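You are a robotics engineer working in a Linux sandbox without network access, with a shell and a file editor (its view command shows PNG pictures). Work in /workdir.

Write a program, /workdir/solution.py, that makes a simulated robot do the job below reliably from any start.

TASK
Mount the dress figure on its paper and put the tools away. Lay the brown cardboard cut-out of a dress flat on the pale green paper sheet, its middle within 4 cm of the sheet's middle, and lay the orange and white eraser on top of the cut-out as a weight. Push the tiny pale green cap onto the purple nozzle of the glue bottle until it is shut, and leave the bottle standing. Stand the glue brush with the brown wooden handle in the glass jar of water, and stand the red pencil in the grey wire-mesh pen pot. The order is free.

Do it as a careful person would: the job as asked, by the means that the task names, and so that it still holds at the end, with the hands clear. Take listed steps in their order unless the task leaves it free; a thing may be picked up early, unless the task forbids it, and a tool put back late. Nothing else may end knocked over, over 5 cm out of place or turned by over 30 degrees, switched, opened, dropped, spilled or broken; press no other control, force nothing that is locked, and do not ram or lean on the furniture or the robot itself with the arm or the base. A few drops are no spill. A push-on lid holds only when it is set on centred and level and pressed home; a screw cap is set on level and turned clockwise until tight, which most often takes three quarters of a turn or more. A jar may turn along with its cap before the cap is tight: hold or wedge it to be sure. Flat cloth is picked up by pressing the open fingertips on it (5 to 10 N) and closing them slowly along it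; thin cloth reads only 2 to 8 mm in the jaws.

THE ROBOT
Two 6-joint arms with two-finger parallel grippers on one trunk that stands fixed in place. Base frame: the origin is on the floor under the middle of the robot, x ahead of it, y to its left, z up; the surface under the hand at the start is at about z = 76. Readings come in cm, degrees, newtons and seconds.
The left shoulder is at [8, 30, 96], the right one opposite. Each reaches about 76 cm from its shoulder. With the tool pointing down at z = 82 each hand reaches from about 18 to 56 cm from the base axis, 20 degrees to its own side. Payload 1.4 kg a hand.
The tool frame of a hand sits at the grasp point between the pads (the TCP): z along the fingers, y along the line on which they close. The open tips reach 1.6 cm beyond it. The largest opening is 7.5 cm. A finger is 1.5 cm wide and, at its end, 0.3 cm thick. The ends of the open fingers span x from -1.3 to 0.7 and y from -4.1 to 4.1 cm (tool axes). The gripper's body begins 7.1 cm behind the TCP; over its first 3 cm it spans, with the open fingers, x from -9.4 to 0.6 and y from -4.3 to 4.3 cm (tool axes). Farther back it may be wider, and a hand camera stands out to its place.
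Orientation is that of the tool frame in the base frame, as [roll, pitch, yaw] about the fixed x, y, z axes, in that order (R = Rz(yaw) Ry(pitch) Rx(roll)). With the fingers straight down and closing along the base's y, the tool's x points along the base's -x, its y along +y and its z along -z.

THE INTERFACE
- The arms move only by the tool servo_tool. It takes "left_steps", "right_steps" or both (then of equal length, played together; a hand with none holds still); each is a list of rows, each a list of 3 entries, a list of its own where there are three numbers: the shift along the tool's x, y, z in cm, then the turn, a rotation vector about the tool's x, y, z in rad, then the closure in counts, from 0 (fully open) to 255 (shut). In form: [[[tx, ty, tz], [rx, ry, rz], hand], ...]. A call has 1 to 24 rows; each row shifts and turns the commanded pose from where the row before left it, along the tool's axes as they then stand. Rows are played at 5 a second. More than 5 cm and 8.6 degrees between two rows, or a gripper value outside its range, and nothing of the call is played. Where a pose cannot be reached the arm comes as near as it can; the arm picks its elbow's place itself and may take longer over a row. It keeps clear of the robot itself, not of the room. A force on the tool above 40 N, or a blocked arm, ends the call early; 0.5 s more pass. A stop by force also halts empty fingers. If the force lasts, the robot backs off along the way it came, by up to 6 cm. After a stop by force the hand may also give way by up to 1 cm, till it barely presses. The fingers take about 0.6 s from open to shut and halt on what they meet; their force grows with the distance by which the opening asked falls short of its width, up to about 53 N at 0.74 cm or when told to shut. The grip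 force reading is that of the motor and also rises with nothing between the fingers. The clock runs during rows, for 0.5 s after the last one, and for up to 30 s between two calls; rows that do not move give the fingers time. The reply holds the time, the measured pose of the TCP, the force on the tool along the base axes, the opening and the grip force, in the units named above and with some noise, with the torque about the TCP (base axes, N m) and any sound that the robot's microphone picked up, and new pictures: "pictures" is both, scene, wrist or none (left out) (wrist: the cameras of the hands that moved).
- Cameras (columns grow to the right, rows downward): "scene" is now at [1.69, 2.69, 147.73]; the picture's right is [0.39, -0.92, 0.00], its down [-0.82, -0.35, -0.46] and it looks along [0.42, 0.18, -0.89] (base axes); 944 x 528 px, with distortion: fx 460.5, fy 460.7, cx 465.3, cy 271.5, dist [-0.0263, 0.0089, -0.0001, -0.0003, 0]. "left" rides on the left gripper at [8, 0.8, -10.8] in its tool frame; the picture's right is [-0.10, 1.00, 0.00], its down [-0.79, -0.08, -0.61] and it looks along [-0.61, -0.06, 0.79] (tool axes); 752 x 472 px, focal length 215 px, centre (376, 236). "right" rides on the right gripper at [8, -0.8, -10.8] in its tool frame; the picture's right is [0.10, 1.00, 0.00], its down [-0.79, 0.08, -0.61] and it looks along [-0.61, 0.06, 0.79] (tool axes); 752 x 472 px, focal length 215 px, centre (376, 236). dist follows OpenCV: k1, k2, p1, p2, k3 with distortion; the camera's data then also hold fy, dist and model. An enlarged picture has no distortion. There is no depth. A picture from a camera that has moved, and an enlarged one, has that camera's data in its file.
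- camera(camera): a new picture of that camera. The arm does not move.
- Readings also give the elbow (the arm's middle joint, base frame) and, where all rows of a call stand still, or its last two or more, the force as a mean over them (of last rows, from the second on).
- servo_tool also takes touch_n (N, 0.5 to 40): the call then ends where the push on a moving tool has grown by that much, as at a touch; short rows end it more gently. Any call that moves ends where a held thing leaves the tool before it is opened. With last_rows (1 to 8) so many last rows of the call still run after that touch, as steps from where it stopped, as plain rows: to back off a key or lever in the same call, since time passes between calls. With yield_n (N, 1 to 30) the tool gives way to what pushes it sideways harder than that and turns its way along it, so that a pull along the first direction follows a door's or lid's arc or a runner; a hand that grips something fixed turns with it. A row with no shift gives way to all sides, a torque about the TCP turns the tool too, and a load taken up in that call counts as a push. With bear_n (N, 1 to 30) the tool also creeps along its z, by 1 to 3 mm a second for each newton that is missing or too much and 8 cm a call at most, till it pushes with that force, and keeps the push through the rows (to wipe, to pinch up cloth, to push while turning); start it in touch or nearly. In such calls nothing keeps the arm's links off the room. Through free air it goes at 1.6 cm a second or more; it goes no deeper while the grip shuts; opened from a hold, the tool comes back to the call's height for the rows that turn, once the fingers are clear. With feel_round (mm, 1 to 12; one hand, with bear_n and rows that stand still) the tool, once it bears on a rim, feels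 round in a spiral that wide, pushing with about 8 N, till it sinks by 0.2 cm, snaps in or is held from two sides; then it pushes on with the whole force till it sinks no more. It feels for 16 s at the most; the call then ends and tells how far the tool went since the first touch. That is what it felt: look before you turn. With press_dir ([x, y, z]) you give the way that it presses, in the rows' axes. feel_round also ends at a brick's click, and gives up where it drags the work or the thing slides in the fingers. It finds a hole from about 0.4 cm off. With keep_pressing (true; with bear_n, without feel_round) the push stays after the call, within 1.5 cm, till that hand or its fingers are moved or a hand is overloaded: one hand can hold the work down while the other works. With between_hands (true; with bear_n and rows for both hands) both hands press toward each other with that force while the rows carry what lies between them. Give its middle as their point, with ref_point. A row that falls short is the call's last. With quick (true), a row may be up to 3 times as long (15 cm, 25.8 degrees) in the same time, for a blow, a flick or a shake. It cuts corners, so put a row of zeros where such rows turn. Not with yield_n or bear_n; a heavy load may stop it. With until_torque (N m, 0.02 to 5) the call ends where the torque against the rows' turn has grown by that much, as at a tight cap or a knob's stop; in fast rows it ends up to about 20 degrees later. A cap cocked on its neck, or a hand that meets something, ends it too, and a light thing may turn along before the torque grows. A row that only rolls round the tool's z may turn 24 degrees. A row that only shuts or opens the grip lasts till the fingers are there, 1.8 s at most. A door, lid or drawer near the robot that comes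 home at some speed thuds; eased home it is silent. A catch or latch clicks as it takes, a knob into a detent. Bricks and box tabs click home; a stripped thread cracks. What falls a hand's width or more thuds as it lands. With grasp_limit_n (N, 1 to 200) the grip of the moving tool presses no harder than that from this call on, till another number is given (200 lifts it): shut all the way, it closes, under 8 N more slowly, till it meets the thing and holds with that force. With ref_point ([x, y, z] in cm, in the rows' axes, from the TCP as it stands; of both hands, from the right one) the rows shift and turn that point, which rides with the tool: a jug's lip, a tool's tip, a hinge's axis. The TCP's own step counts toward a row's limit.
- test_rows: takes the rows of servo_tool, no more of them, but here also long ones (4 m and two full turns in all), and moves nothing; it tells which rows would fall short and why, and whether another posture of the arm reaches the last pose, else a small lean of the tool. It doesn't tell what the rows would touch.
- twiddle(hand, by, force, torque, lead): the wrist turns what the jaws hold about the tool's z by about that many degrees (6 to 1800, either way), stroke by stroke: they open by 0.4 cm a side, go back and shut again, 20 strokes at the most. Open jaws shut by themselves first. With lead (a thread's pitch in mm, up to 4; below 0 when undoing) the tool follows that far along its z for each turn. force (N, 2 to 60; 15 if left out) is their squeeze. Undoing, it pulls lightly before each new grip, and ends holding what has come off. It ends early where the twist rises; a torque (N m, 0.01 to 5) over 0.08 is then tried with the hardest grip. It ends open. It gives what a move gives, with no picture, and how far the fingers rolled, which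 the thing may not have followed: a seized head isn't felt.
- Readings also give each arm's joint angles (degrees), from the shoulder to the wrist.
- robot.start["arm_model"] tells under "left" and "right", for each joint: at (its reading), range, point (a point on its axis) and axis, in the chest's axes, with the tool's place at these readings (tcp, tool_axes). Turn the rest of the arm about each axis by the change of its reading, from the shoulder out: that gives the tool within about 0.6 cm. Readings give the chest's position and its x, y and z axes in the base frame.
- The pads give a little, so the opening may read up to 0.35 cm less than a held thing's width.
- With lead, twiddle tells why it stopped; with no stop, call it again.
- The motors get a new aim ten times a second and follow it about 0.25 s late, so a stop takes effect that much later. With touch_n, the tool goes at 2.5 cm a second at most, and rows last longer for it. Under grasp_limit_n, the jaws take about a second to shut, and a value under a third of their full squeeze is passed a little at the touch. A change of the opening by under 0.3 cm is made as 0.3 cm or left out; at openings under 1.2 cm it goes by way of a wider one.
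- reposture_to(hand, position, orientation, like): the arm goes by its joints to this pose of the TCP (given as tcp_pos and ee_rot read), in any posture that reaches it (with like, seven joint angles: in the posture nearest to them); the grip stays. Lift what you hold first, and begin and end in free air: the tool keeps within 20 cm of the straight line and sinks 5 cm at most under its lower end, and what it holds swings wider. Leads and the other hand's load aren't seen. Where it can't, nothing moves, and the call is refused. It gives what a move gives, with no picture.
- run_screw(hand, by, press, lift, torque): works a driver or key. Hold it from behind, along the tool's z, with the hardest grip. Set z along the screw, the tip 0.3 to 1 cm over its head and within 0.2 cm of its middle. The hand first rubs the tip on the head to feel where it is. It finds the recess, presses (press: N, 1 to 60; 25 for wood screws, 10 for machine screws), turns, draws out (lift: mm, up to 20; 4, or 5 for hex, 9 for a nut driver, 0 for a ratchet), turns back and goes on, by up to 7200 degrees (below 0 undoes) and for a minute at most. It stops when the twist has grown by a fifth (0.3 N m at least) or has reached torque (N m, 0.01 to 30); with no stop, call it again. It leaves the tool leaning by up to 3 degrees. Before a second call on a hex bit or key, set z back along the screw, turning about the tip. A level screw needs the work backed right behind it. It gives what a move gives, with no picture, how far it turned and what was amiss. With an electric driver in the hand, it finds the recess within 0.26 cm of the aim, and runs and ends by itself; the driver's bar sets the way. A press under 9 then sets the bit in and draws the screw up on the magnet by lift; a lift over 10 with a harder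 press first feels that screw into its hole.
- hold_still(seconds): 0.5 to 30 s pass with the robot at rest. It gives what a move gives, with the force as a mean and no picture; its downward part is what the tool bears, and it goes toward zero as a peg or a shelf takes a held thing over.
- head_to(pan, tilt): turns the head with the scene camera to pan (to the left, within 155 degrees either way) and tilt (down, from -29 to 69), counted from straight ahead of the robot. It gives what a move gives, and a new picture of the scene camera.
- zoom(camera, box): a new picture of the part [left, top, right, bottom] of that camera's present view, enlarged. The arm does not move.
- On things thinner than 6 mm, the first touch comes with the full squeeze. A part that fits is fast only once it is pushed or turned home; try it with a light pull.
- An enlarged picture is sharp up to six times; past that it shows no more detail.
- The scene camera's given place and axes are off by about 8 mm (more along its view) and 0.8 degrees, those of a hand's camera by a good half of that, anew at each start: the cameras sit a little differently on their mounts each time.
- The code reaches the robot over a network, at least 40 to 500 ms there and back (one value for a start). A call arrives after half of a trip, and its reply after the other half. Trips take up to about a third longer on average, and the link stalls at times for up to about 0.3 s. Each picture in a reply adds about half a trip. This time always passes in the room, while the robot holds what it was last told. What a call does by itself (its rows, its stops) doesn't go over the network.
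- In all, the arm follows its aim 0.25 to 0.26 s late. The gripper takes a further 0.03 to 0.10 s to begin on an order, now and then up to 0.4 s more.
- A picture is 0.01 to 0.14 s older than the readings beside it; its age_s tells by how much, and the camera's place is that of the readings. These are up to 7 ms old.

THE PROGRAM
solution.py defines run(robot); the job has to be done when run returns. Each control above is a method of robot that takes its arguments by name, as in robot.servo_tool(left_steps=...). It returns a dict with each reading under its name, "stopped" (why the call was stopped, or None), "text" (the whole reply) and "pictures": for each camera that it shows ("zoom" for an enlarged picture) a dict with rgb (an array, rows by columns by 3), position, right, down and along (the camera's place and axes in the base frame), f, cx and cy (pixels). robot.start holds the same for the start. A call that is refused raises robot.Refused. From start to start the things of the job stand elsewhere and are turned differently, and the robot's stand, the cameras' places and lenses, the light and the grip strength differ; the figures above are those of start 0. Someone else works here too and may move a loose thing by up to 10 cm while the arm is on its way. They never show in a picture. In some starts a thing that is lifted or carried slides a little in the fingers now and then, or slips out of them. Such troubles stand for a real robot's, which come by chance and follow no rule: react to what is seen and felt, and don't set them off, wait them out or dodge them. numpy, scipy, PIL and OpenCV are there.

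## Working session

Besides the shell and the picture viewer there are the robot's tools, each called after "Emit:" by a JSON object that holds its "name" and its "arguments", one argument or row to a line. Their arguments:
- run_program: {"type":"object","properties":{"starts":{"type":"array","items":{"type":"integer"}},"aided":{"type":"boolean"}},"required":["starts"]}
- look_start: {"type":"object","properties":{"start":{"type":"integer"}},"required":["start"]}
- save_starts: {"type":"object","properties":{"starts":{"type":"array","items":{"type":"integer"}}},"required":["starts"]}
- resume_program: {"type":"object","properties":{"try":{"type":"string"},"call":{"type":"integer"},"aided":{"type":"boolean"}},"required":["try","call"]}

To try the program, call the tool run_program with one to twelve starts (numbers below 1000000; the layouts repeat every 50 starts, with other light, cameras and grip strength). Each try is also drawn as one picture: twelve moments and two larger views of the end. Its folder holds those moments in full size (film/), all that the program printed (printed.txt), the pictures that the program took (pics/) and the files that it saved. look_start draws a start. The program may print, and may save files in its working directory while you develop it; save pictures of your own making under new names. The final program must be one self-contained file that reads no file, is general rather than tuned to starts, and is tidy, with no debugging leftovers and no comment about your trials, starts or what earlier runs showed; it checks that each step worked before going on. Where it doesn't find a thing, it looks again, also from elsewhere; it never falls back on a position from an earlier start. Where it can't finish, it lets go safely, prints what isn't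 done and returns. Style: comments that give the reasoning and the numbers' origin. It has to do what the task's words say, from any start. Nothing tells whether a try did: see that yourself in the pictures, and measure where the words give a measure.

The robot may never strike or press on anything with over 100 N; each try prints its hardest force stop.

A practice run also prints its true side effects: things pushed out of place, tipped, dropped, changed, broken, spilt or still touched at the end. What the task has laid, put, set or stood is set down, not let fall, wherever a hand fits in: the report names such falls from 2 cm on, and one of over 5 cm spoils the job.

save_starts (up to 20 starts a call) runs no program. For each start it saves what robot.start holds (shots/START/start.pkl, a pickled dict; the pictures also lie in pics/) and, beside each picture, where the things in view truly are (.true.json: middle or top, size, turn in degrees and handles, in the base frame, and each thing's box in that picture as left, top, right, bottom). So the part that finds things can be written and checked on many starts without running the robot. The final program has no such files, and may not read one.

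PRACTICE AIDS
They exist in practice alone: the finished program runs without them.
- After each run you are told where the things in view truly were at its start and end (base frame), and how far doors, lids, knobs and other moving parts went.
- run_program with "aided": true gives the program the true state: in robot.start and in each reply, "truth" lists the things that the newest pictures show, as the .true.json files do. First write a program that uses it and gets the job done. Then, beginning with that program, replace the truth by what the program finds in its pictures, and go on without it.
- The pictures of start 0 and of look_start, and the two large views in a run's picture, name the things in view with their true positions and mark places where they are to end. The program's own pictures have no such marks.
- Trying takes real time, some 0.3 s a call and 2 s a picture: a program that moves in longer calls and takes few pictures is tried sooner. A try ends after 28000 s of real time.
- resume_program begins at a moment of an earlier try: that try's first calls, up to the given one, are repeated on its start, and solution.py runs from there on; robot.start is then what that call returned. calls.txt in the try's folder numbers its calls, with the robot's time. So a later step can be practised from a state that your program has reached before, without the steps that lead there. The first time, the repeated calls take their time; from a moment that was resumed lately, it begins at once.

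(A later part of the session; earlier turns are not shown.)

Emit:
{"name": "run_program", "arguments": {
  "starts": [429,427,408,386,387,388,404,442,446,433,419,448],
  "aided": true
}}

```text
start 429: the program did not end by itself; ended at 206 s after 87 calls; force stops 0; side effects: eraser is still touched; picture: runs/032_start429/film.png
truly, at the start (base frame, cm): cardboard dress cut-out middle [21.9, -42.9, 76.2], turned -147.0 degrees; green paper sheet middle [12.0, -21.9, 76.2], its own corners [[14.6, -3.9, 76.1], [-5.7, -25.4, 77.0], [9.6, -39.7, 77.4], [29.9, -18.4, 76.1]], 100% lying open; eraser middle [40.4, -49.0, 76.6], turned -130.0 degrees; glue bottle middle [37.8, -8.1, 82.4], turned -159.0 degrees; glue brush middle [59.8, 1.2, 76.6], turned 61.0 degrees; brush water jar middle [32.0, -26.7, 80.4], turned -57.0 degrees; pencil middle [39.7, 2.6, 76.4], turned 120.0 degrees; pen pot middle [43.7, -36.1, 80.9], turned 39.0 degrees; glue bottle cap middle [30.4, -9.2, 77.1], turned -135.0 degrees; cardboard base middle [63.5, 28.2, 76.5], turned -45.0 degrees; photo frame middle [70.1, -25.5, 76.5], turned -135.0 degrees; masking tape roll middle [67.2, -10.6, 76.9], turned -135.0 degrees; printer print key middle [77.2, -47.7, 79.1], slid to -0.0 (shut 0.0, open 0.2); printer cord middle [71.1, -58.9, 76.5]; ruler middle [29.3, -71.8, 76.1], turned -136.0 degrees; lake photo middle [79.9, 14.1, 76.1], its own corners [[78.0, 19.6, 76.0], [74.1, 14.6, 76.0], [81.8, 8.6, 76.0], [85.7, 13.7, 76.0]], 100% lying open
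truly, at the end (base frame, cm): cardboard dress cut-out middle [14.9, -22.3, 76.3], turned 111.0 degrees; green paper sheet middle [11.9, -22.0, 76.1], its own corners [[14.5, -4.0, 76.1], [-5.9, -25.4, 77.0], [9.4, -39.8, 77.4], [29.7, -18.5, 76.2]], 100% lying open; eraser middle [33.8, -44.8, 80.9], turned -154.0 degrees; glue bottle middle [37.8, -8.1, 82.4], turned -159.0 degrees; glue brush middle [59.8, 1.2, 76.6], turned 61.0 degrees; brush water jar middle [32.0, -26.7, 80.4], turned -57.0 degrees; pencil middle [39.7, 2.6, 76.4], turned 120.0 degrees; pen pot middle [43.7, -36.1, 80.9], turned 39.0 degrees; ruler middle [29.3, -71.8, 76.1], turned -136.0 degrees; glue gun stand middle [37.5, -79.9, 78.6], turned to 0.2 degrees (shut 0.0, open 95.0); glue bottle cap middle [30.4, -9.2, 77.1], turned -135.0 degrees; drip tile middle [35.4, -82.0, 76.3], turned -135.0 degrees; hot glue gun middle [34.3, -83.1, 82.0], turned 45.0 degrees; printer cord middle [71.1, -58.9, 76.5]; wooden star middle [9.8, -76.5, 76.2], turned -125.0 degrees; rolled paper rose middle [4.2, -71.4, 76.6], turned -135.0 degrees
truly, parts that move: printer print key slides from 0 (shut) to 2 (open) mm: -0 at the start, -0 to -0 on the way, -0 at the end; printer power key slides from 0 (shut) to 2 (open) mm: -0 at the start, -0 to -0 on the way, -0 at the end; printer lid turns from 0 (shut) to 105 (open) degrees: -0 at the start, -0 to -0 on the way, -0 at the end; glue gun switch slides from 0 (shut) to 7 (open) mm: 0 at the start, 0 to 0 on the way, 0 at the end; glue gun stand turns from 0 (shut) to 95 (open) degrees: 0.2 at the start, 0.2 to 0.2 on the way, 0.2 at the end; glue gun trigger slides from 0 (shut) to 11 (open) mm: -0 at the start, -0 to -0 on the way, -0 at the end
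Looking again: the eraser is not to be seen from above

start 427: the program ran to its end; ended at 691 s after 322 calls; force stops 0; side effects: none; picture: runs/032_start427/film.png
truly, at the start (base frame, cm): cardboard dress cut-out middle [30.3, -36.3, 76.2], turned 142.0 degrees; green paper sheet middle [15.6, -25.4, 76.2], its own corners [[18.2, -7.5, 76.1], [-2.2, -28.9, 77.0], [13.1, -43.3, 77.4], [33.4, -21.9, 76.1]], 100% lying open; eraser middle [37.0, -49.0, 76.6], turned -32.0 degrees; glue bottle middle [30.9, -7.3, 82.4], turned 80.0 degrees; glue brush middle [45.4, 6.5, 76.6], turned -63.0 degrees; brush water jar middle [46.5, -38.7, 80.4], turned -38.0 degrees; pencil middle [53.1, -14.5, 76.4], turned -27.0 degrees; pen pot middle [46.1, -22.9, 80.9], turned -128.0 degrees; glue bottle cap middle [33.9, -12.7, 77.1], turned -135.0 degrees; cardboard base middle [67.0, 24.7, 76.5], turned -45.0 degrees; photo frame middle [73.6, -29.0, 76.5], turned -135.0 degrees; masking tape roll middle [70.7, -14.1, 76.9], turned -135.0 degrees
truly, at the end (base frame, cm): cardboard dress cut-out middle [17.1, -24.8, 76.2], turned 112.0 degrees; green paper sheet middle [15.4, -25.0, 76.1], its own corners [[17.3, -7.0, 76.1], [-2.2, -29.2, 77.0], [13.6, -42.9, 77.4], [33.1, -20.8, 76.2]], 100% lying open; eraser middle [20.5, -23.6, 76.9], turned 36.0 degrees; glue bottle middle [30.9, -7.3, 82.4], turned 80.0 degrees; glue brush middle [47.8, -37.1, 84.4], turned -140.0 degrees; brush water jar middle [46.5, -38.8, 80.4], turned -38.0 degrees; pencil middle [45.8, -26.5, 86.1], turned -100.0 degrees; pen pot middle [46.1, -23.0, 80.9], turned -127.0 degrees; rolled paper rose middle [2.5, -71.1, 76.6], turned -135.0 degrees; rolled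 paper rose middle [7.8, -75.0, 76.6], turned -135.0 degrees; rolled paper rose middle [2.8, -77.1, 76.6], turned -135.0 degrees; wooden star middle [8.5, -82.9, 76.2], turned -95.0 degrees; ruler middle [32.9, -75.3, 76.1], turned -136.0 degrees; wooden heart middle [18.2, -84.0, 76.2], turned -115.0 degrees; glue gun switch middle [36.6, -87.9, 87.0], slid to 0.0 (shut 0.0, open 0.7); glue stick in the gun middle [33.0, -91.4, 87.0], slid to 0.0 (shut 0.0, open 5.2)
truly, parts that move: printer lid turns from 0 (shut) to 105 (open) degrees: -0 at the start, -0 to -0 on the way, -0 at the end; printer print key slides from 0 (shut) to 2 (open) mm: -0 at the start, -0 to -0 on the way, -0 at the end; printer power key slides from 0 (shut) to 2 (open) mm: -0 at the start, -0 to -0 on the way, -0 at the end; glue gun switch slides from 0 (shut) to 7 (open) mm: 0 at the start, 0 to 0 on the way, 0 at the end; glue stick in the gun slides from 0 (shut) to 52 (open) mm: 0 at the start, 0 to 0 on the way, 0 at the end; glue gun trigger slides from 0 (shut) to 11 (open) mm: -0 at the start, -0 to -0 on the way, -0 at the end; glue gun stand turns from 0 (shut) to 95 (open) degrees: 0.2 at the start, 0.2 to 0.2 on the way, 0.2 at the end
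Not done: stand the pencil in the pot

start 408: the program ran to its end; ended at 352 s after 168 calls; force stops 0; side effects: none; picture: runs/032_start408/film.png
truly, at the start (base frame, cm): cardboard dress cut-out middle [60.9, -13.5, 76.2], turned -35.0 degrees; green paper sheet middle [34.0, -7.0, 76.2], its own corners [[23.1, 7.6, 76.1], [23.9, -22.0, 77.0], [44.9, -21.3, 77.4], [44.1, 8.1, 76.1]], 100% lying open; eraser middle [62.5, 0.1, 76.6], turned 88.0 degrees; glue bottle middle [50.4, 15.6, 82.4], turned 175.0 degrees; glue brush middle [37.1, 41.8, 76.6], turned 90.0 degrees; brush water jar middle [58.5, 9.6, 80.4], turned -95.0 degrees; pencil middle [43.1, 24.1, 76.4], turned -150.0 degrees; pen pot middle [68.8, 18.7, 80.9], turned -16.0 degrees; glue bottle cap middle [38.0, 15.0, 77.1], turned -90.0 degrees; rolled paper rose middle [57.0, -48.5, 76.6], turned -90.0 degrees; masking tape roll middle [65.0, 40.0, 76.9], turned -90.0 degrees; rolled paper rose middle [63.5, -47.5, 76.6], turned -90.0 degrees; rolled paper rose middle [61.5, -52.5, 76.6], turned -90.0 degrees; cardboard base middle [34.9, 64.8, 76.5], turned 0.0 degrees; wooden star middle [71.0, -47.2, 76.2], turned -80.0 degrees; wooden star middle [69.6, -52.6, 76.2], turned -50.0 degrees
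truly, at the end (base frame, cm): cardboard dress cut-out middle [33.8, -7.7, 76.2], turned -89.0 degrees; green paper sheet middle [33.8, -7.1, 76.2], its own corners [[22.9, 7.4, 76.1], [23.7, -22.1, 77.0], [44.7, -21.4, 77.4], [43.9, 8.0, 76.1]], 100% lying open; eraser middle [34.0, -8.3, 76.9], turned -25.0 degrees; glue bottle middle [50.3, 15.6, 82.4], turned 175.0 degrees; glue brush middle [59.2, 7.7, 84.3], turned 111.0 degrees; brush water jar middle [58.5, 9.6, 80.4], turned -95.0 degrees; pencil middle [69.8, 17.5, 83.5], turned 137.0 degrees; pen pot middle [68.8, 18.7, 80.9], turned -16.0 degrees; cardboard base middle [34.9, 64.8, 76.5], turned 0.0 degrees
truly, parts that move: glue gun stand turns from 0 (shut) to 95 (open) degrees: 0.2 at the start, 0.2 to 0.2 on the way, 0.2 at the end; glue stick in the gun slides from 0 (shut) to 52 (open) mm: 0 at the start, 0 to 0 on the way, 0 at the end; printer print key slides from 0 (shut) to 2 (open) mm: -0 at the start, -0 to -0 on the way, -0 at the end; printer power key slides from 0 (shut) to 2 (open) mm: -0 at the start, -0 to -0 on the way, -0 at the end; printer lid turns from 0 (shut) to 105 (open) degrees: -0 at the start, -0 to -0 on the way, -0 at the end
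Done: all five steps are checked.

start 386: the program ran to its end; ended at 344 s after 163 calls; force stops 0; side effects: none; picture: runs/032_start386/film.png
truly, at the start (base frame, cm): cardboard dress cut-out middle [45.8, -32.3, 76.2], turned -8.0 degrees; green paper sheet middle [24.0, -17.0, 76.2], its own corners [[13.1, -2.4, 76.1], [13.9, -32.0, 77.0], [34.9, -31.3, 77.4], [34.1, -1.9, 76.1]], 100% lying open; eraser middle [54.1, -15.6, 76.6], turned -13.0 degrees; glue bottle middle [38.6, -3.2, 82.4], turned -78.0 degrees; glue brush middle [39.4, 36.6, 76.6], turned 136.0 degrees; brush water jar middle [48.6, -4.2, 80.4], turned 121.0 degrees; pencil middle [34.9, 12.4, 76.4], turned 111.0 degrees; pen pot middle [46.5, 9.1, 80.9], turned -46.0 degrees; masking tape roll middle [55.0, 30.0, 76.9], turned -90.0 degrees; glue bottle cap middle [28.0, 5.0, 77.1], turned -90.0 degrees; lake photo middle [46.5, 56.5, 76.1], its own corners [[41.3, 59.1, 76.0], [42.1, 52.7, 76.0], [51.7, 53.9, 76.0], [50.9, 60.3, 76.0]], 100% lying open; cardboard strut middle [60.0, 51.0, 76.2], turned -102.0 degrees; cardboard base middle [24.9, 54.8, 76.5], turned 0.0 degrees; photo frame middle [67.6, 21.6, 76.5], turned -90.0 degrees; rolled paper rose middle [47.0, -58.5, 76.6], turned -90.0 degrees; rolled paper rose middle [53.5, -57.5, 76.6], turned -90.0 degrees
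truly, at the end (base frame, cm): cardboard dress cut-out middle [24.2, -18.1, 76.2], turned -22.0 degrees; green paper sheet middle [24.0, -17.0, 76.2], its own corners [[13.2, -2.5, 76.1], [14.0, -32.1, 76.9], [34.9, -31.4, 77.4], [34.2, -1.9, 76.3]], 100% lying open; eraser middle [24.0, -17.8, 76.9], turned 69.0 degrees; glue bottle middle [38.6, -3.2, 82.4], turned -79.0 degrees; glue brush middle [50.6, -3.6, 84.3], turned -160.0 degrees; brush water jar middle [48.6, -4.2, 80.4], turned 121.0 degrees; pencil middle [45.8, 7.7, 83.6], turned -108.0 degrees; pen pot middle [46.5, 9.1, 80.9], turned -46.0 degrees; cardboard base middle [24.9, 54.8, 76.5], turned 0.0 degrees; lake photo middle [46.5, 56.5, 76.1], its own corners [[41.3, 59.1, 76.0], [42.1, 52.7, 76.0], [51.7, 53.9, 76.0], [50.9, 60.3, 76.0]], 100% lying open; rolled paper rose middle [47.0, -58.5, 76.6], turned -90.0 degrees; poppies photo middle [47.5, 66.0, 76.2], its own corners [[43.2, 69.9, 76.0], [42.2, 63.6, 76.0], [51.8, 62.1, 76.0], [52.8, 68.4, 76.0]], 100% lying open; rolled paper rose middle [51.5, -62.5, 76.6], turned -90.0 degrees
truly, parts that move: printer power key slides from 0 (shut) to 2 (open) mm: -0 at the start, -0 to -0 on the way, -0 at the end; printer print key slides from 0 (shut) to 2 (open) mm: -0 at the start, -0 to -0 on the way, -0 at the end; glue gun stand turns from 0 (shut) to 95 (open) degrees: 0.2 at the start, 0.2 to 0.2 on the way, 0.2 at the end; glue gun switch slides from 0 (shut) to 7 (open) mm: 0 at the start, 0 to 0 on the way, 0 at the end; glue stick in the gun slides from 0 (shut) to 52 (open) mm: 0 at the start, 0 to 0 on the way, 0 at the end
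Done: all five steps are checked.

start 387: the program ran to its end; ended at 368 s after 165 calls; force stops 0; side effects: none; picture: runs/032_start387/film.png
truly, at the start (base frame, cm): cardboard dress cut-out middle [51.3, -32.4, 76.2], turned -37.0 degrees; green paper sheet middle [29.0, -17.0, 76.2], its own corners [[18.1, -2.4, 76.1], [18.9, -32.0, 77.0], [39.9, -31.3, 77.4], [39.1, -1.9, 76.1]], 100% lying open; eraser middle [57.6, -8.9, 76.6], turned 12.0 degrees; glue bottle middle [42.0, 1.5, 82.4], turned -59.0 degrees; glue brush middle [42.7, 23.2, 76.6], turned 95.0 degrees; brush water jar middle [46.5, -18.7, 80.4], turned -4.0 degrees; pencil middle [25.8, 13.6, 76.4], turned -68.0 degrees; pen pot middle [52.1, 8.6, 80.9], turned 97.0 degrees; masking tape roll middle [60.0, 30.0, 76.9], turned -90.0 degrees; glue bottle cap middle [33.0, 5.0, 77.1], turned -90.0 degrees; cardboard base middle [29.9, 54.8, 76.5], turned 0.0 degrees; lake photo middle [51.5, 56.5, 76.1], its own corners [[46.3, 59.1, 76.0], [47.1, 52.7, 76.0], [56.7, 53.9, 76.0], [55.9, 60.3, 76.0]], 100% lying open; rolled paper rose middle [52.0, -58.5, 76.6], turned -90.0 degrees; cardboard strut middle [65.0, 51.0, 76.2], turned -102.0 degrees; rolled paper rose middle [58.5, -57.5, 76.6], turned -90.0 degrees; photo frame middle [72.6, 21.6, 76.5], turned -90.0 degrees
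truly, at the end (base frame, cm): cardboard dress cut-out middle [28.7, -17.4, 76.2], turned 29.0 degrees; green paper sheet middle [28.8, -17.0, 76.1], its own corners [[18.1, -2.3, 76.2], [18.4, -31.8, 77.0], [39.4, -31.5, 77.4], [39.1, -2.1, 76.1]], 100% lying open; eraser middle [28.1, -17.6, 76.9], turned 125.0 degrees; glue bottle middle [41.9, 1.6, 82.4], turned -58.0 degrees; glue brush middle [46.0, -20.7, 84.3], turned 82.0 degrees; brush water jar middle [46.5, -18.7, 80.4], turned -4.0 degrees; pencil middle [52.4, 7.0, 83.6], turned -87.0 degrees; pen pot middle [52.1, 8.6, 80.9], turned 97.0 degrees; cardboard base middle [29.9, 54.8, 76.5], turned 0.0 degrees; lake photo middle [51.5, 56.5, 76.1], its own corners [[46.3, 59.1, 76.0], [47.1, 52.7, 76.0], [56.7, 53.9, 76.0], [55.9, 60.3, 76.0]], 100% lying open; rolled paper rose middle [52.0, -58.5, 76.6], turned -90.0 degrees
truly, parts that move: printer power key slides from 0 (shut) to 2 (open) mm: -0 at the start, -0 to -0 on the way, -0 at the end; glue gun stand turns from 0 (shut) to 95 (open) degrees: 0.2 at the start, 0.2 to 0.2 on the way, 0.2 at the end; glue stick in the gun slides from 0 (shut) to 52 (open) mm: 0 at the start, 0 to 0 on the way, 0 at the end; printer print key slides from 0 (shut) to 2 (open) mm: -0 at the start, -0 to -0 on the way, -0 at the end
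Looking again: the cut-out is not to be seen from above
Done: all five steps are checked.

start 388: the program ran to its end; ended at 493 s after 211 calls; force stops 0; side effects: none; picture: runs/032_start388/film.png
truly, at the start (base frame, cm): cardboard dress cut-out middle [55.4, -13.6, 76.2], turned -52.0 degrees; green paper sheet middle [34.0, -12.0, 76.2], its own corners [[23.1, 2.6, 76.1], [23.9, -27.0, 77.0], [44.9, -26.3, 77.4], [44.1, 3.1, 76.1]], 100% lying open; eraser middle [69.4, -4.2, 76.6], turned 112.0 degrees; glue bottle middle [46.2, 5.6, 82.4], turned -22.0 degrees; glue brush middle [50.2, 38.7, 76.6], turned -20.0 degrees; brush water jar middle [59.5, 2.2, 80.4], turned -106.0 degrees; pencil middle [40.1, 26.4, 76.4], turned 45.0 degrees; pen pot middle [53.7, 17.4, 80.9], turned -122.0 degrees; glue bottle cap middle [38.0, 10.0, 77.1], turned -90.0 degrees; masking tape roll middle [65.0, 35.0, 76.9], turned -90.0 degrees; rolled paper rose middle [57.0, -53.5, 76.6], turned -90.0 degrees; cardboard base middle [34.9, 59.8, 76.5], turned 0.0 degrees; rolled paper rose middle [63.5, -52.5, 76.6], turned -90.0 degrees; rolled paper rose middle [61.5, -57.5, 76.6], turned -90.0 degrees; lake photo middle [56.5, 61.5, 76.1], its own corners [[51.3, 64.1, 76.0], [52.1, 57.7, 76.0], [61.7, 58.9, 76.0], [60.9, 65.3, 76.0]], 100% lying open; photo frame middle [77.6, 26.6, 76.5], turned -90.0 degrees
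truly, at the end (base frame, cm): cardboard dress cut-out middle [33.4, -12.5, 76.2], turned -20.0 degrees; green paper sheet middle [33.9, -12.0, 76.1], its own corners [[23.0, 2.6, 76.1], [23.7, -27.0, 77.0], [44.7, -26.4, 77.4], [44.0, 3.1, 76.1]], 100% lying open; eraser middle [32.9, -14.6, 76.9], turned -84.0 degrees; glue bottle middle [46.2, 5.6, 82.4], turned -22.0 degrees; glue brush middle [58.2, 0.6, 84.3], turned 42.0 degrees; brush water jar middle [59.5, 2.2, 80.4], turned -106.0 degrees; pencil middle [54.5, 15.8, 83.6], turned -67.0 degrees; pen pot middle [53.6, 17.2, 80.9], turned -120.0 degrees; cardboard base middle [34.9, 59.8, 76.5], turned 0.0 degrees
truly, parts that move: printer print key slides from 0 (shut) to 2 (open) mm: -0 at the start, -0 to -0 on the way, -0 at the end; printer power key slides from 0 (shut) to 2 (open) mm: -0 at the start, -0 to -0 on the way, -0 at the end; glue gun stand turns from 0 (shut) to 95 (open) degrees: 0.2 at the start, 0.2 to 0.2 on the way, 0.2 at the end
Looking again: the eraser lies otherwise than planned for
Looking again: the eraser lies otherwise than planned for
Looking again: the eraser lies otherwise than planned for
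Looking again: the eraser lies otherwise than planned for
Done: all five steps are checked.

start 404: the program ran to its end; ended at 535 s after 202 calls; force stops 0; side effects: none; picture: runs/032_start404/film.png
truly, at the start (base frame, cm): cardboard dress cut-out middle [44.0, -10.8, 76.2], turned 50.0 degrees; green paper sheet middle [24.0, -7.0, 76.2], its own corners [[13.1, 7.6, 76.1], [13.9, -22.0, 77.0], [34.9, -21.3, 77.4], [34.1, 8.1, 76.1]], 100% lying open; eraser middle [58.2, -4.0, 76.6], turned 155.0 degrees; glue bottle middle [43.6, 16.7, 82.4], turned 121.0 degrees; glue brush middle [25.7, 36.2, 76.6], turned -54.0 degrees; brush water jar middle [41.1, 4.8, 80.4], turned 43.0 degrees; pencil middle [24.4, 21.3, 76.4], turned 178.0 degrees; pen pot middle [54.5, 17.4, 80.9], turned -3.0 degrees; masking tape roll middle [55.0, 40.0, 76.9], turned -90.0 degrees; glue bottle cap middle [28.0, 15.0, 77.1], turned -90.0 degrees; rolled paper rose middle [47.0, -48.5, 76.6], turned -90.0 degrees; rolled paper rose middle [53.5, -47.5, 76.6], turned -90.0 degrees; rolled paper rose middle [51.5, -52.5, 76.6], turned -90.0 degrees; photo frame middle [67.6, 31.6, 76.5], turned -90.0 degrees; wooden star middle [59.6, -52.6, 76.2], turned -50.0 degrees; ruler middle [71.5, -30.0, 76.1], turned -91.0 degrees
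truly, at the end (base frame, cm): cardboard dress cut-out middle [23.2, -7.1, 76.2], turned 179.0 degrees; green paper sheet middle [23.8, -7.0, 76.2], its own corners [[13.0, 7.6, 76.1], [13.6, -21.9, 77.1], [34.6, -21.4, 77.4], [34.0, 8.0, 76.1]], 100% lying open; eraser middle [23.9, -7.5, 76.9], turned -77.0 degrees; glue bottle middle [43.6, 16.7, 82.4], turned 120.0 degrees; glue brush middle [42.3, 3.1, 84.4], turned 140.0 degrees; brush water jar middle [41.1, 4.8, 80.4], turned 43.0 degrees; pencil middle [54.5, 15.9, 83.5], turned 98.0 degrees; pen pot middle [54.5, 17.4, 80.9], turned -3.0 degrees; cardboard base middle [24.9, 64.8, 76.5], turned 0.0 degrees; lake photo middle [46.5, 66.5, 76.1], its own corners [[41.3, 69.1, 76.0], [42.1, 62.7, 76.0], [51.7, 63.9, 76.0], [50.9, 70.3, 76.0]], 100% lying open; rolled paper rose middle [47.0, -48.5, 76.6], turned -90.0 degrees; rolled paper rose middle [51.5, -52.5, 76.6], turned -90.0 degrees; poppies photo middle [47.5, 76.0, 76.2], its own corners [[43.2, 79.9, 76.0], [42.2, 73.6, 76.0], [51.8, 72.1, 76.0], [52.8, 78.4, 76.0]], 100% lying open
truly, parts that move: glue gun switch slides from 0 (shut) to 7 (open) mm: 0 at the start, 0 to 0 on the way, 0 at the end; glue gun stand turns from 0 (shut) to 95 (open) degrees: 0.2 at the start, 0.2 to 0.2 on the way, 0.2 at the end; glue gun trigger slides from 0 (shut) to 11 (open) mm: -0 at the start, -0 to -0 on the way, -0 at the end; glue stick in the gun slides from 0 (shut) to 52 (open) mm: 0 at the start, 0 to 0 on the way, 0 at the end; printer print key slides from 0 (shut) to 2 (open) mm: -0 at the start, -0 to -0 on the way, -0 at the end; printer power key slides from 0 (shut) to 2 (open) mm: -0 at the start, -0 to -0 on the way, -0 at the end
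Done: all five steps are checked.

start 442: the program did not end by itself; ended at 157 s after 76 calls; force stops 1, the hardest at 40 N; side effects: none; picture: runs/032_start442/film.png
truly, at the start (base frame, cm): cardboard dress cut-out middle [58.5, -19.6, 76.2], turned -93.0 degrees; green paper sheet middle [34.0, -7.0, 76.2], its own corners [[23.1, 7.6, 76.1], [23.9, -22.0, 77.0], [44.9, -21.3, 77.4], [44.1, 8.1, 76.1]], 100% lying open; eraser middle [71.0, 1.5, 76.6], turned -89.0 degrees; glue bottle middle [49.6, 14.6, 82.4], turned 9.0 degrees; glue brush middle [50.8, 36.7, 76.6], turned 76.0 degrees; brush water jar middle [52.0, 4.9, 80.4], turned -57.0 degrees; pencil middle [40.8, 35.4, 76.4], turned -57.0 degrees; pen pot middle [66.3, 14.9, 80.9], turned -70.0 degrees; glue bottle cap middle [38.0, 15.0, 77.1], turned -90.0 degrees; masking tape roll middle [65.0, 40.0, 76.9], turned -90.0 degrees; rolled paper rose middle [61.5, -52.5, 76.6], turned -90.0 degrees; cardboard base middle [34.9, 64.8, 76.5], turned 0.0 degrees; wooden star middle [71.0, -47.2, 76.2], turned -80.0 degrees; wooden star middle [69.6, -52.6, 76.2], turned -50.0 degrees; photo frame middle [77.6, 31.6, 76.5], turned -90.0 degrees; lake photo middle [56.5, 66.5, 76.1], its own corners [[51.3, 69.1, 76.0], [52.1, 62.7, 76.0], [61.7, 63.9, 76.0], [60.9, 70.3, 76.0]], 100% lying open
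truly, at the end (base frame, cm): cardboard dress cut-out middle [34.1, -7.5, 76.3], turned -51.0 degrees; green paper sheet middle [33.9, -7.0, 76.2], its own corners [[23.0, 7.5, 76.1], [23.9, -22.0, 77.0], [44.8, -21.3, 77.4], [44.0, 8.1, 76.1]], 100% lying open; eraser middle [71.9, 1.7, 76.6], turned -93.0 degrees; glue bottle middle [49.6, 14.6, 82.4], turned 9.0 degrees; glue brush middle [50.8, 36.7, 76.6], turned 76.0 degrees; brush water jar middle [52.0, 4.9, 80.4], turned -57.0 degrees; pencil middle [40.8, 35.4, 76.4], turned -57.0 degrees; pen pot middle [66.3, 14.9, 80.9], turned -70.0 degrees; cardboard base middle [34.9, 64.8, 76.5], turned 0.0 degrees; ruler middle [81.5, -30.0, 76.1], turned -91.0 degrees; photo frame middle [77.6, 31.6, 76.5], turned -90.0 degrees; glue bottle cap middle [38.0, 15.0, 77.1], turned -90.0 degrees; printer cord middle [101.9, 8.6, 76.5]; printer print key middle [98.3, 20.9, 79.1], slid to -0.0 (shut 0.0, open 0.2); glue gun stand middle [93.0, -29.9, 78.6], turned to 0.2 degrees (shut 0.0, open 95.0); printer plug middle [108.0, 3.5, 82.4], turned -90.0 degrees
truly, parts that move: glue gun stand turns from 0 (shut) to 95 (open) degrees: 0.2 at the start, 0.2 to 0.2 on the way, 0.2 at the end; glue gun trigger slides from 0 (shut) to 11 (open) mm: -0 at the start, -0 to -0 on the way, -0 at the end; glue stick in the gun slides from 0 (shut) to 52 (open) mm: 0 at the start, 0 to 0 on the way, 0 at the end; printer print key slides from 0 (shut) to 2 (open) mm: -0 at the start, -0 to -0 on the way, -0 at the end; printer power key slides from 0 (shut) to 2 (open) mm: -0 at the start, -0 to -0 on the way, -0 at the end
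Looking again: the eraser lies otherwise than planned for
Looking again: stopped in row 10 (right hand): the force on the tool passed its limit at 40 N (the readings ar

start 446: the program ran to its end; ended at 550 s after 205 calls; force stops 0; side effects: none; picture: runs/032_start446/film.png
truly, at the start (base frame, cm): cardboard dress cut-out middle [49.4, -28.0, 76.2], turned 39.0 degrees; green paper sheet middle [29.0, -12.0, 76.2], its own corners [[18.1, 2.6, 76.1], [18.9, -27.0, 77.0], [39.9, -26.3, 77.4], [39.1, 3.1, 76.1]], 100% lying open; eraser middle [59.0, -5.9, 76.6], turned 76.0 degrees; glue bottle middle [54.3, 7.5, 82.4], turned -11.0 degrees; glue brush middle [31.1, 37.5, 76.6], turned 169.0 degrees; brush water jar middle [47.4, -1.4, 80.4], turned -178.0 degrees; pencil middle [30.1, 23.9, 76.4], turned 165.0 degrees; pen pot middle [56.5, 20.5, 80.9], turned -18.0 degrees; glue bottle cap middle [33.0, 10.0, 77.1], turned -90.0 degrees; masking tape roll middle [60.0, 35.0, 76.9], turned -90.0 degrees; rolled paper rose middle [52.0, -53.5, 76.6], turned -90.0 degrees; rolled paper rose middle [58.5, -52.5, 76.6], turned -90.0 degrees; cardboard base middle [29.9, 59.8, 76.5], turned 0.0 degrees; rolled paper rose middle [56.5, -57.5, 76.6], turned -90.0 degrees; photo frame middle [72.6, 26.6, 76.5], turned -90.0 degrees; lake photo middle [51.5, 61.5, 76.1], its own corners [[46.3, 64.1, 76.0], [47.1, 57.7, 76.0], [56.7, 58.9, 76.0], [55.9, 65.3, 76.0]], 100% lying open
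truly, at the end (base frame, cm): cardboard dress cut-out middle [29.1, -12.8, 76.2], turned 28.0 degrees; green paper sheet middle [29.0, -12.0, 76.1], its own corners [[18.1, 2.5, 76.2], [18.9, -27.0, 77.0], [39.9, -26.3, 77.4], [39.1, 3.1, 76.1]], 100% lying open; eraser middle [29.7, -14.6, 76.9], turned -74.0 degrees; glue bottle middle [54.3, 7.5, 82.4], turned -11.0 degrees; glue brush middle [47.2, -3.4, 84.3], turned 90.0 degrees; brush water jar middle [47.4, -1.4, 80.4], turned -178.0 degrees; pencil middle [56.9, 19.0, 83.5], turned 112.0 degrees; pen pot middle [56.5, 20.5, 80.9], turned -18.0 degrees; cardboard base middle [29.9, 59.8, 76.5], turned 0.0 degrees; lake photo middle [51.5, 61.5, 76.1], its own corners [[46.3, 64.1, 76.0], [47.1, 57.7, 76.0], [56.7, 58.9, 76.0], [55.9, 65.3, 76.0]], 100% lying open
truly, parts that move: glue gun switch slides from 0 (shut) to 7 (open) mm: 0 at the start, 0 to 0 on the way, 0 at the end; glue gun stand turns from 0 (shut) to 95 (open) degrees: 0.2 at the start, 0.2 to 0.2 on the way, 0.2 at the end; printer power key slides from 0 (shut) to 2 (open) mm: -0 at the start, -0 to -0 on the way, -0 at the end; printer print key slides from 0 (shut) to 2 (open) mm: -0 at the start, -0 to -0 on the way, -0 at the end; glue stick in the gun slides from 0 (shut) to 52 (open) mm: 0 at the start, 0 to 0 on the way, 0 at the end
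Looking again: the eraser is not to be seen from above
Looking again: the eraser lies otherwise than planned for
Done: all five steps are checked.

start 433: the program ran to its end; ended at 426 s after 184 calls; force stops 0; side effects: none; picture: runs/032_start433/film.png
truly, at the start (base frame, cm): cardboard dress cut-out middle [60.0, -16.7, 76.2], turned -82.0 degrees; green paper sheet middle [34.0, -12.0, 76.2], its own corners [[23.1, 2.6, 76.1], [23.9, -27.0, 77.0], [44.9, -26.3, 77.4], [44.1, 3.1, 76.1]], 100% lying open; eraser middle [67.6, -7.1, 76.6], turned 29.0 degrees; glue bottle middle [48.5, 2.3, 82.4], turned 103.0 degrees; glue brush middle [44.4, 37.7, 76.6], turned -148.0 degrees; brush water jar middle [59.2, -6.1, 80.4], turned 96.0 degrees; pencil middle [37.7, 19.3, 76.4], turned -142.0 degrees; pen pot middle [51.7, 19.9, 80.9], turned 135.0 degrees; glue bottle cap middle [38.0, 10.0, 77.1], turned -90.0 degrees; masking tape roll middle [65.0, 35.0, 76.9], turned -90.0 degrees; rolled paper rose middle [57.0, -53.5, 76.6], turned -90.0 degrees; cardboard base middle [34.9, 59.8, 76.5], turned 0.0 degrees; rolled paper rose middle [63.5, -52.5, 76.6], turned -90.0 degrees; rolled paper rose middle [61.5, -57.5, 76.6], turned -90.0 degrees; lake photo middle [56.5, 61.5, 76.1], its own corners [[51.3, 64.1, 76.0], [52.1, 57.7, 76.0], [61.7, 58.9, 76.0], [60.9, 65.3, 76.0]], 100% lying open; photo frame middle [77.6, 26.6, 76.5], turned -90.0 degrees
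truly, at the end (base frame, cm): cardboard dress cut-out middle [34.5, -11.5, 76.2], turned -2.0 degrees; green paper sheet middle [34.0, -12.0, 76.3], its own corners [[23.2, 2.6, 76.1], [23.9, -26.7, 78.3], [44.9, -26.1, 78.6], [44.2, 3.1, 76.1]], 100% lying open; eraser middle [34.2, -11.8, 76.9], turned 97.0 degrees; glue bottle middle [48.4, 2.3, 82.4], turned 103.0 degrees; glue brush middle [59.6, -8.1, 84.3], turned 109.0 degrees; brush water jar middle [59.2, -6.1, 80.4], turned 95.0 degrees; pencil middle [52.3, 18.5, 83.6], turned -72.0 degrees; pen pot middle [51.7, 19.9, 80.9], turned 135.0 degrees; cardboard base middle [34.9, 59.8, 76.5], turned 0.0 degrees
truly, parts that move: glue gun stand turns from 0 (shut) to 95 (open) degrees: 0.2 at the start, 0.2 to 0.2 on the way, 0.2 at the end; printer print key slides from 0 (shut) to 2 (open) mm: -0 at the start, -0 to -0 on the way, -0 at the end; glue gun trigger slides from 0 (shut) to 11 (open) mm: -0 at the start, -0 to -0 on the way, -0 at the end; glue gun switch slides from 0 (shut) to 7 (open) mm: 0 at the start, 0 to 0 on the way, 0 at the end
Done: all five steps are checked.

start 419: the program ran to its end; ended at 394 s after 173 calls; force stops 0; side effects: none; picture: runs/032_start419/film.png
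truly, at the start (base frame, cm): cardboard dress cut-out middle [55.7, -18.2, 76.2], turned 175.0 degrees; green paper sheet middle [39.0, -12.0, 76.2], its own corners [[28.1, 2.6, 76.1], [28.9, -27.0, 77.0], [49.9, -26.3, 77.4], [49.1, 3.1, 76.1]], 100% lying open; eraser middle [75.9, -17.8, 76.6], turned 111.0 degrees; glue bottle middle [36.1, 9.0, 82.4], turned -140.0 degrees; glue brush middle [41.8, 36.4, 76.6], turned 117.0 degrees; brush water jar middle [59.7, 3.2, 80.4], turned -74.0 degrees; pencil middle [45.2, 19.5, 76.4], turned -179.0 degrees; pen pot middle [70.9, 10.5, 80.9], turned -146.0 degrees; glue bottle cap middle [43.0, 10.0, 77.1], turned -90.0 degrees; cardboard base middle [39.9, 59.8, 76.5], turned 0.0 degrees; masking tape roll middle [70.0, 35.0, 76.9], turned -90.0 degrees; rolled paper rose middle [62.0, -53.5, 76.6], turned -90.0 degrees; rolled paper rose middle [68.5, -52.5, 76.6], turned -90.0 degrees; rolled paper rose middle [66.5, -57.5, 76.6], turned -90.0 degrees; lake photo middle [61.5, 61.5, 76.1], its own corners [[56.3, 64.1, 76.0], [57.1, 57.7, 76.0], [66.7, 58.9, 76.0], [65.9, 65.3, 76.0]], 100% lying open; wooden star middle [76.0, -52.2, 76.2], turned -80.0 degrees
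truly, at the end (base frame, cm): cardboard dress cut-out middle [39.1, -12.1, 76.2], turned -90.0 degrees; green paper sheet middle [39.2, -11.9, 76.1], its own corners [[28.3, 2.7, 76.1], [29.1, -26.9, 77.0], [50.1, -26.2, 77.4], [49.3, 3.2, 76.1]], 100% lying open; eraser middle [37.3, -12.9, 76.9], turned -146.0 degrees; glue bottle middle [36.0, 9.0, 82.4], turned -141.0 degrees; glue brush middle [60.8, 1.5, 84.3], turned 122.0 degrees; brush water jar middle [59.7, 3.2, 80.4], turned -74.0 degrees; pencil middle [72.4, 10.9, 83.5], turned -161.0 degrees; pen pot middle [70.9, 10.5, 80.9], turned -146.0 degrees; cardboard base middle [39.9, 59.8, 76.5], turned 0.0 degrees
truly, parts that move: glue gun stand turns from 0 (shut) to 95 (open) degrees: 0.2 at the start, 0.2 to 0.2 on the way, 0.2 at the end; glue gun trigger slides from 0 (shut) to 11 (open) mm: -0 at the start, -0 to -0 on the way, -0 at the end; printer print key slides from 0 (shut) to 2 (open) mm: -0 at the start, -0 to -0 on the way, -0 at the end; printer power key slides from 0 (shut) to 2 (open) mm: -0 at the start, -0 to -0 on the way, -0 at the end; printer lid turns from 0 (shut) to 105 (open) degrees: -0 at the start, -0 to -0 on the way, -0 at the end
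Done: all five steps are checked.

start 448: the program ran to its end; ended at 430 s after 212 calls; force stops 0; side effects: none; picture: runs/032_start448/film.png
truly, at the start (base frame, cm): cardboard dress cut-out middle [46.2, -27.7, 76.2], turned 14.0 degrees; green paper sheet middle [29.0, -12.0, 76.2], its own corners [[18.1, 2.6, 76.1], [18.9, -27.0, 77.0], [39.9, -26.3, 77.4], [39.1, 3.1, 76.1]], 100% lying open; eraser middle [55.0, -6.1, 76.6], turned 180.0 degrees; glue bottle middle [34.3, 15.5, 82.4], turned -164.0 degrees; glue brush middle [42.8, 38.3, 76.6], turned -85.0 degrees; brush water jar middle [56.8, 2.1, 80.4], turned 9.0 degrees; pencil middle [30.0, 26.6, 76.4], turned -43.0 degrees; pen pot middle [52.2, 15.7, 80.9], turned 7.0 degrees; glue bottle cap middle [33.0, 10.0, 77.1], turned -90.0 degrees; masking tape roll middle [60.0, 35.0, 76.9], turned -90.0 degrees; rolled paper rose middle [52.0, -53.5, 76.6], turned -90.0 degrees; rolled paper rose middle [58.5, -52.5, 76.6], turned -90.0 degrees; cardboard base middle [29.9, 59.8, 76.5], turned 0.0 degrees; rolled paper rose middle [56.5, -57.5, 76.6], turned -90.0 degrees; photo frame middle [72.6, 26.6, 76.5], turned -90.0 degrees; lake photo middle [51.5, 61.5, 76.1], its own corners [[46.3, 64.1, 76.0], [47.1, 57.7, 76.0], [56.7, 58.9, 76.0], [55.9, 65.3, 76.0]], 100% lying open
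truly, at the end (base frame, cm): cardboard dress cut-out middle [28.7, -11.6, 76.2], turned -94.0 degrees; green paper sheet middle [28.8, -11.4, 76.2], its own corners [[17.9, 3.1, 76.1], [18.8, -26.5, 77.0], [39.7, -25.7, 77.4], [38.8, 3.7, 76.1]], 100% lying open; eraser middle [28.8, -13.8, 76.9], turned -42.0 degrees; glue bottle middle [34.3, 15.5, 82.4], turned -164.0 degrees; glue brush middle [58.3, 0.7, 84.3], turned 140.0 degrees; brush water jar middle [56.8, 2.1, 80.4], turned 9.0 degrees; pencil middle [53.8, 15.7, 83.6], turned -10.0 degrees; pen pot middle [52.2, 15.7, 80.9], turned 7.0 degrees; cardboard base middle [29.9, 59.8, 76.5], turned 0.0 degrees; lake photo middle [51.5, 61.5, 76.1], its own corners [[46.3, 64.1, 76.0], [47.1, 57.7, 76.0], [56.7, 58.9, 76.0], [55.9, 65.3, 76.0]], 100% lying open
truly, parts that move: printer power key slides from 0 (shut) to 2 (open) mm: -0 at the start, -0 to -0 on the way, -0 at the end; glue gun stand turns from 0 (shut) to 95 (open) degrees: 0.2 at the start, 0.2 to 0.2 on the way, 0.2 at the end; printer print key slides from 0 (shut) to 2 (open) mm: -0 at the start, -0 to -0 on the way, -0 at the end
Looking again: the eraser lies otherwise than planned for
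Done: all five steps are checked.
```

```bash
cd /workdir; for s in 429 442; do echo == $s; ls runs/032_start$s; cat runs/032_start$s/printed.txt | tail -5 | cut -c1-300; tail -12 runs/032_start$s/debug.txt | cut -c1-220; tail -3 runs/032_start$s/calls.txt | cut -c1-200; done; free -m
```

```text
== 429
calls.txt
debug.txt
film
film.png
pics
printed.txt
solution.py
Looking again: the eraser is not to be seen from above
68  plan WeighDown eraser 9.3 right
68  plan SetAside eraser 9.4 right
72    spot eraser hand False 0.00/0.00 [ 39.5  -48.58  76.6 ] ([34.2, -44.9, 76.6], -140.0, 0)
73    remains eraser 0.0
73   measure eraser False
73 Looking again: the eraser is not to be seen from above
75    spot eraser 1 True 0.93/0.84 [ 33.52 -44.53  76.6 ] ([34.2, -44.9, 76.6], -140.0, 0)
75  plan WeighDown eraser 9.6 right
75  plan SetAside eraser 9.5 right
79    spot eraser hand True 1.00/1.00 [ 33.35 -44.65  76.6 ] ([34.2, -44.9, 76.6], -140.0, 0)
79   measure eraser True
87 lifted eraser r tilt22 w2.17 bel [ 33.17 -44.67  80.63] true ([33.8, -44.8, 80.9], -154.0, 8) tgt (array([ 13.3 , -22.18,  76.05]), ([14.9, -22.3, 76.3], 111.0, 1))
85 199.4 s servo_tool
86 203.2 s servo_tool
87 206.2 s servo_tool
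== 442
calls.txt
debug.txt
film
film.png
pics
printed.txt
solution.py
Looking again: the eraser lies otherwise than planned for
Looking again: stopped in row 10 (right hand): the force on the tool passed its limit at 40 N (the readings ar
44  plan WeighDown eraser inf None
49    spot eraser hand True 0.62/0.34 [71.57  3.82 76.6 ] ([71.0, 1.5, 76.6], -89.0, 0)
49   measure eraser True
49 Looking again: the eraser lies otherwise than planned for
54  drag eraser 18.7 right [[ 2.34  3.76 -0.32]]
54  plan WeighDown eraser inf None
59    spot eraser hand True 0.71/0.55 [71.44  4.09 76.6 ] ([71.0, 1.5, 76.6], -89.0, 0)
59   measure eraser True
63 Looking again: stopped in row 10 (right hand): the force on the tool passed its limit at 40 N (the readings are from after the stop); the commanded pose is now the measured one
71    spot eraser 1 True 0.80/0.65 [72.21  3.21 76.6 ] ([71.9, 1.7, 76.6], -93.0, 0)
71  drag eraser 19.6 right [[ 2.64  3.28 -0.3 ]]
71  plan WeighDown eraser inf None
74 156.7 s servo_tool
75 156.8 s camera
76 156.9 s zoom
               total        used        free      shared  buff/cache   available
Mem:            3984         288        3743          13         153        3696
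Swap:              0           0           0
```

```bash
cd /workdir && grep -n -i -E "pencil|Looking" runs/032_start427/debug.txt | cut -c1-220 | head -30; echo; grep -E "plan|drag|Looking|spot eraser" runs/032_start388/debug.txt | cut -c1-160 | head -40
```

```text
7:21    spot pencil 11 True 0.97/0.90 [ 53.69 -15.12  76.4 ] ([53.1, -14.5, 76.4], -27.0, 0)
48:122  plan StandIn pencil 1.2 right
49:126    spot pencil hand True 0.99/0.96 [ 53.56 -15.03  76.4 ] ([53.1, -14.5, 76.4], -27.0, 0)
50:126   measure pencil True
51:131 lifted pencil r tilt20 w0.6 bel [ 53.42 -15.2   80.3 ] true ([53.0, -14.6, 80.2], -27.0, 3) tgt (array([ 45.82, -23.33,  76.  ]), ([46.1, -22.9, 80.9], -128.0, 0))
52:135   SLID pencil [ 4.4   0.   -0.57] [ 0. 39.  0.] ([46.4, -21.5, 97.5], -98.0, 75)
55:139 over pencil r tilt22 w0.55 bel [ 45.82 -22.58  97.32] true ([45.6, -25.6, 95.5], -100.0, 47) tgt (array([ 45.82, -23.33,  76.  ]), ([46.1, -22.9, 80.9], -128.0, 0))
58:153    spot pencil 1 False 0.15/0.13 [ 44.77 -23.96  84.79] ([45.8, -26.5, 86.1], -100.0, 9)
59:171    spot pencil 11 False 0.33/0.30 [ 45.67 -26.38  84.7 ] ([45.8, -26.5, 86.1], -100.0, 9)
60:171    spot pencil 11 False 0.33/0.30 [ 45.67 -26.38  84.7 ] ([45.8, -26.5, 86.1], -100.0, 9)
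61:189    spot pencil 11 False 0.32/0.28 [ 46.14 -25.    84.19] ([45.8, -26.5, 86.1], -100.0, 9)
62:189    spot pencil 11 False 0.32/0.28 [ 46.14 -25.    84.19] ([45.8, -26.5, 86.1], -100.0, 9)
72:237    spot pencil 11 False 0.32/0.29 [ 45.9  -24.58  84.7 ] ([45.8, -26.5, 86.1], -100.0, 9)
73:237    spot pencil 11 False 0.32/0.29 [ 45.9  -24.58  84.7 ] ([45.8, -26.5, 86.1], -100.0, 9)
74:255    spot pencil 11 False 0.32/0.30 [ 45.8  -26.23  84.7 ] ([45.8, -26.5, 86.1], -100.0, 9)
75:255    spot pencil 11 False 0.32/0.30 [ 45.8  -26.23  84.7 ] ([45.8, -26.5, 86.1], -100.0, 9)
86:304    spot pencil 11 False 0.33/0.30 [ 46.04 -25.76  84.61] ([45.8, -26.5, 86.1], -100.0, 9)
87:304    spot pencil 11 False 0.33/0.30 [ 46.04 -25.76  84.61] ([45.8, -26.5, 86.1], -100.0, 9)
88:322    spot pencil 11 False 0.33/0.30 [ 45.83 -24.58  84.7 ] ([45.8, -26.5, 86.1], -100.0, 9)
89:322    spot pencil 11 False 0.33/0.30 [ 45.83 -24.58  84.7 ] ([45.8, -26.5, 86.1], -100.0, 9)
90:322 Not done: stand the pencil in the pot

21    spot eraser 11 True 0.90/0.82 [69.9  -4.38 76.6 ] ([69.4, -4.2, 76.6], 112.0, 0)
21  plan MountFigure cut-out 0.7 right
45  drag eraser 5.5 right [[-5.52 -8.69  0.15]]
45  plan WeighDown eraser inf None
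50    spot eraser hand True 0.97/0.87 [71.15 -3.93 76.6 ] ([69.4, -4.2, 76.6], 112.0, 0)
50 Looking again: the eraser lies otherwise than planned for
55  drag eraser 6.6 right [[-5.37 -8.28  0.5 ]]
55  plan WeighDown eraser inf None
60    spot eraser hand True 0.86/0.72 [70.11 -3.4  76.6 ] ([69.4, -4.2, 76.6], 112.0, 0)
60 Looking again: the eraser lies otherwise than planned for
65  drag eraser 7.8 right [[-5.45 -8.57  0.08]]
65  plan WeighDown eraser inf None
70    spot eraser hand True 0.70/0.58 [70.23 -3.03 76.6 ] ([69.4, -4.2, 76.6], 112.0, 0)
70 Looking again: the eraser lies otherwise than planned for
75  drag eraser 8.7 right [[-7.42 -6.73  0.45]]
75  plan WeighDown eraser inf None
80    spot eraser hand True 0.86/0.73 [70.13 -3.43 76.6 ] ([69.4, -4.2, 76.6], 112.0, 0)
91    spot eraser 1 True 0.84/0.68 [ 61.98 -10.86  76.6 ] ([61.0, -10.5, 76.6], 112.0, 0)
91  plan WeighDown eraser 2.7 right
96    spot eraser hand True 1.00/0.83 [ 61.98 -10.46  76.6 ] ([61.0, -10.5, 76.6], 112.0, 0)
96 Looking again: the eraser lies otherwise than planned for
99  plan WeighDown eraser 2.8 right
104    spot eraser hand True 0.86/0.78 [ 62.33 -10.76  76.6 ] ([61.0, -10.5, 76.6], 112.0, 0)
131    spot eraser 1 True 0.91/0.78 [ 33.35 -13.26  76.9 ] ([32.9, -14.6, 76.9], -84.0, 0)
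131  plan CapBottle cap 0.2 left
154  plan StandIn pencil 0.4 left
184  plan StandIn brush 1.2 left
```

```bash
cd /workdir && dmesg 2>/dev/null | tail -5; cat /sys/fs/cgroup/memory.max /sys/fs/cgroup/memory.events /sys/fs/cgroup/memory.peak 2>/dev/null; ulimit -a | grep -E "memory|cpu|proc|stack"; for r in runs/032*; do echo $r $(stat -c %y $r/solution.py | cut -c12-19) $(stat -c %y $r/debug.txt | cut -c12-19) $(stat -c %y $r/film.png | cut -c12-19) $(ls $r/pics | wc -l) $(du -m $r/log.pkl 2>/dev/null | cut -f1); done; df -h /workdir /tmp | cat; du -sm runs
```

```text
max locked memory           (kbytes, -l) 8192
max memory size             (kbytes, -m) unlimited
stack size                  (kbytes, -s) 8192
cpu time                   (seconds, -t) unlimited
max user processes                  (-u) 15873
virtual memory              (kbytes, -v) unlimited
runs/032_start386 02:50:20 03:05:10 00:00:00 88 53
runs/032_start387 02:50:22 03:05:46 00:00:00 94 57
runs/032_start388 02:51:04 03:08:50 00:00:00 118 71
runs/032_start404 02:51:05 03:10:06 00:00:00 100 61
runs/032_start408 02:50:18 03:05:30 00:00:00 92 56
runs/032_start419 02:48:59 03:05:42 00:00:00 94 57
runs/032_start427 02:48:59 03:12:31 00:00:00 226 126
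runs/032_start429 02:48:59 03:00:18 00:00:00 52
runs/032_start433 02:51:04 03:08:36 00:00:00 96 58
runs/032_start442 02:48:58 02:54:50 00:00:00 52
runs/032_start446 02:51:03 03:10:21 00:00:00 114 69
runs/032_start448 02:50:21 03:07:19 00:00:00 106 64
Filesystem      Size  Used Avail Use% Mounted on
/dev/vda        252G   13G   70G  15% /
/dev/vda        252G   13G   70G  15% /
10138	runs
```

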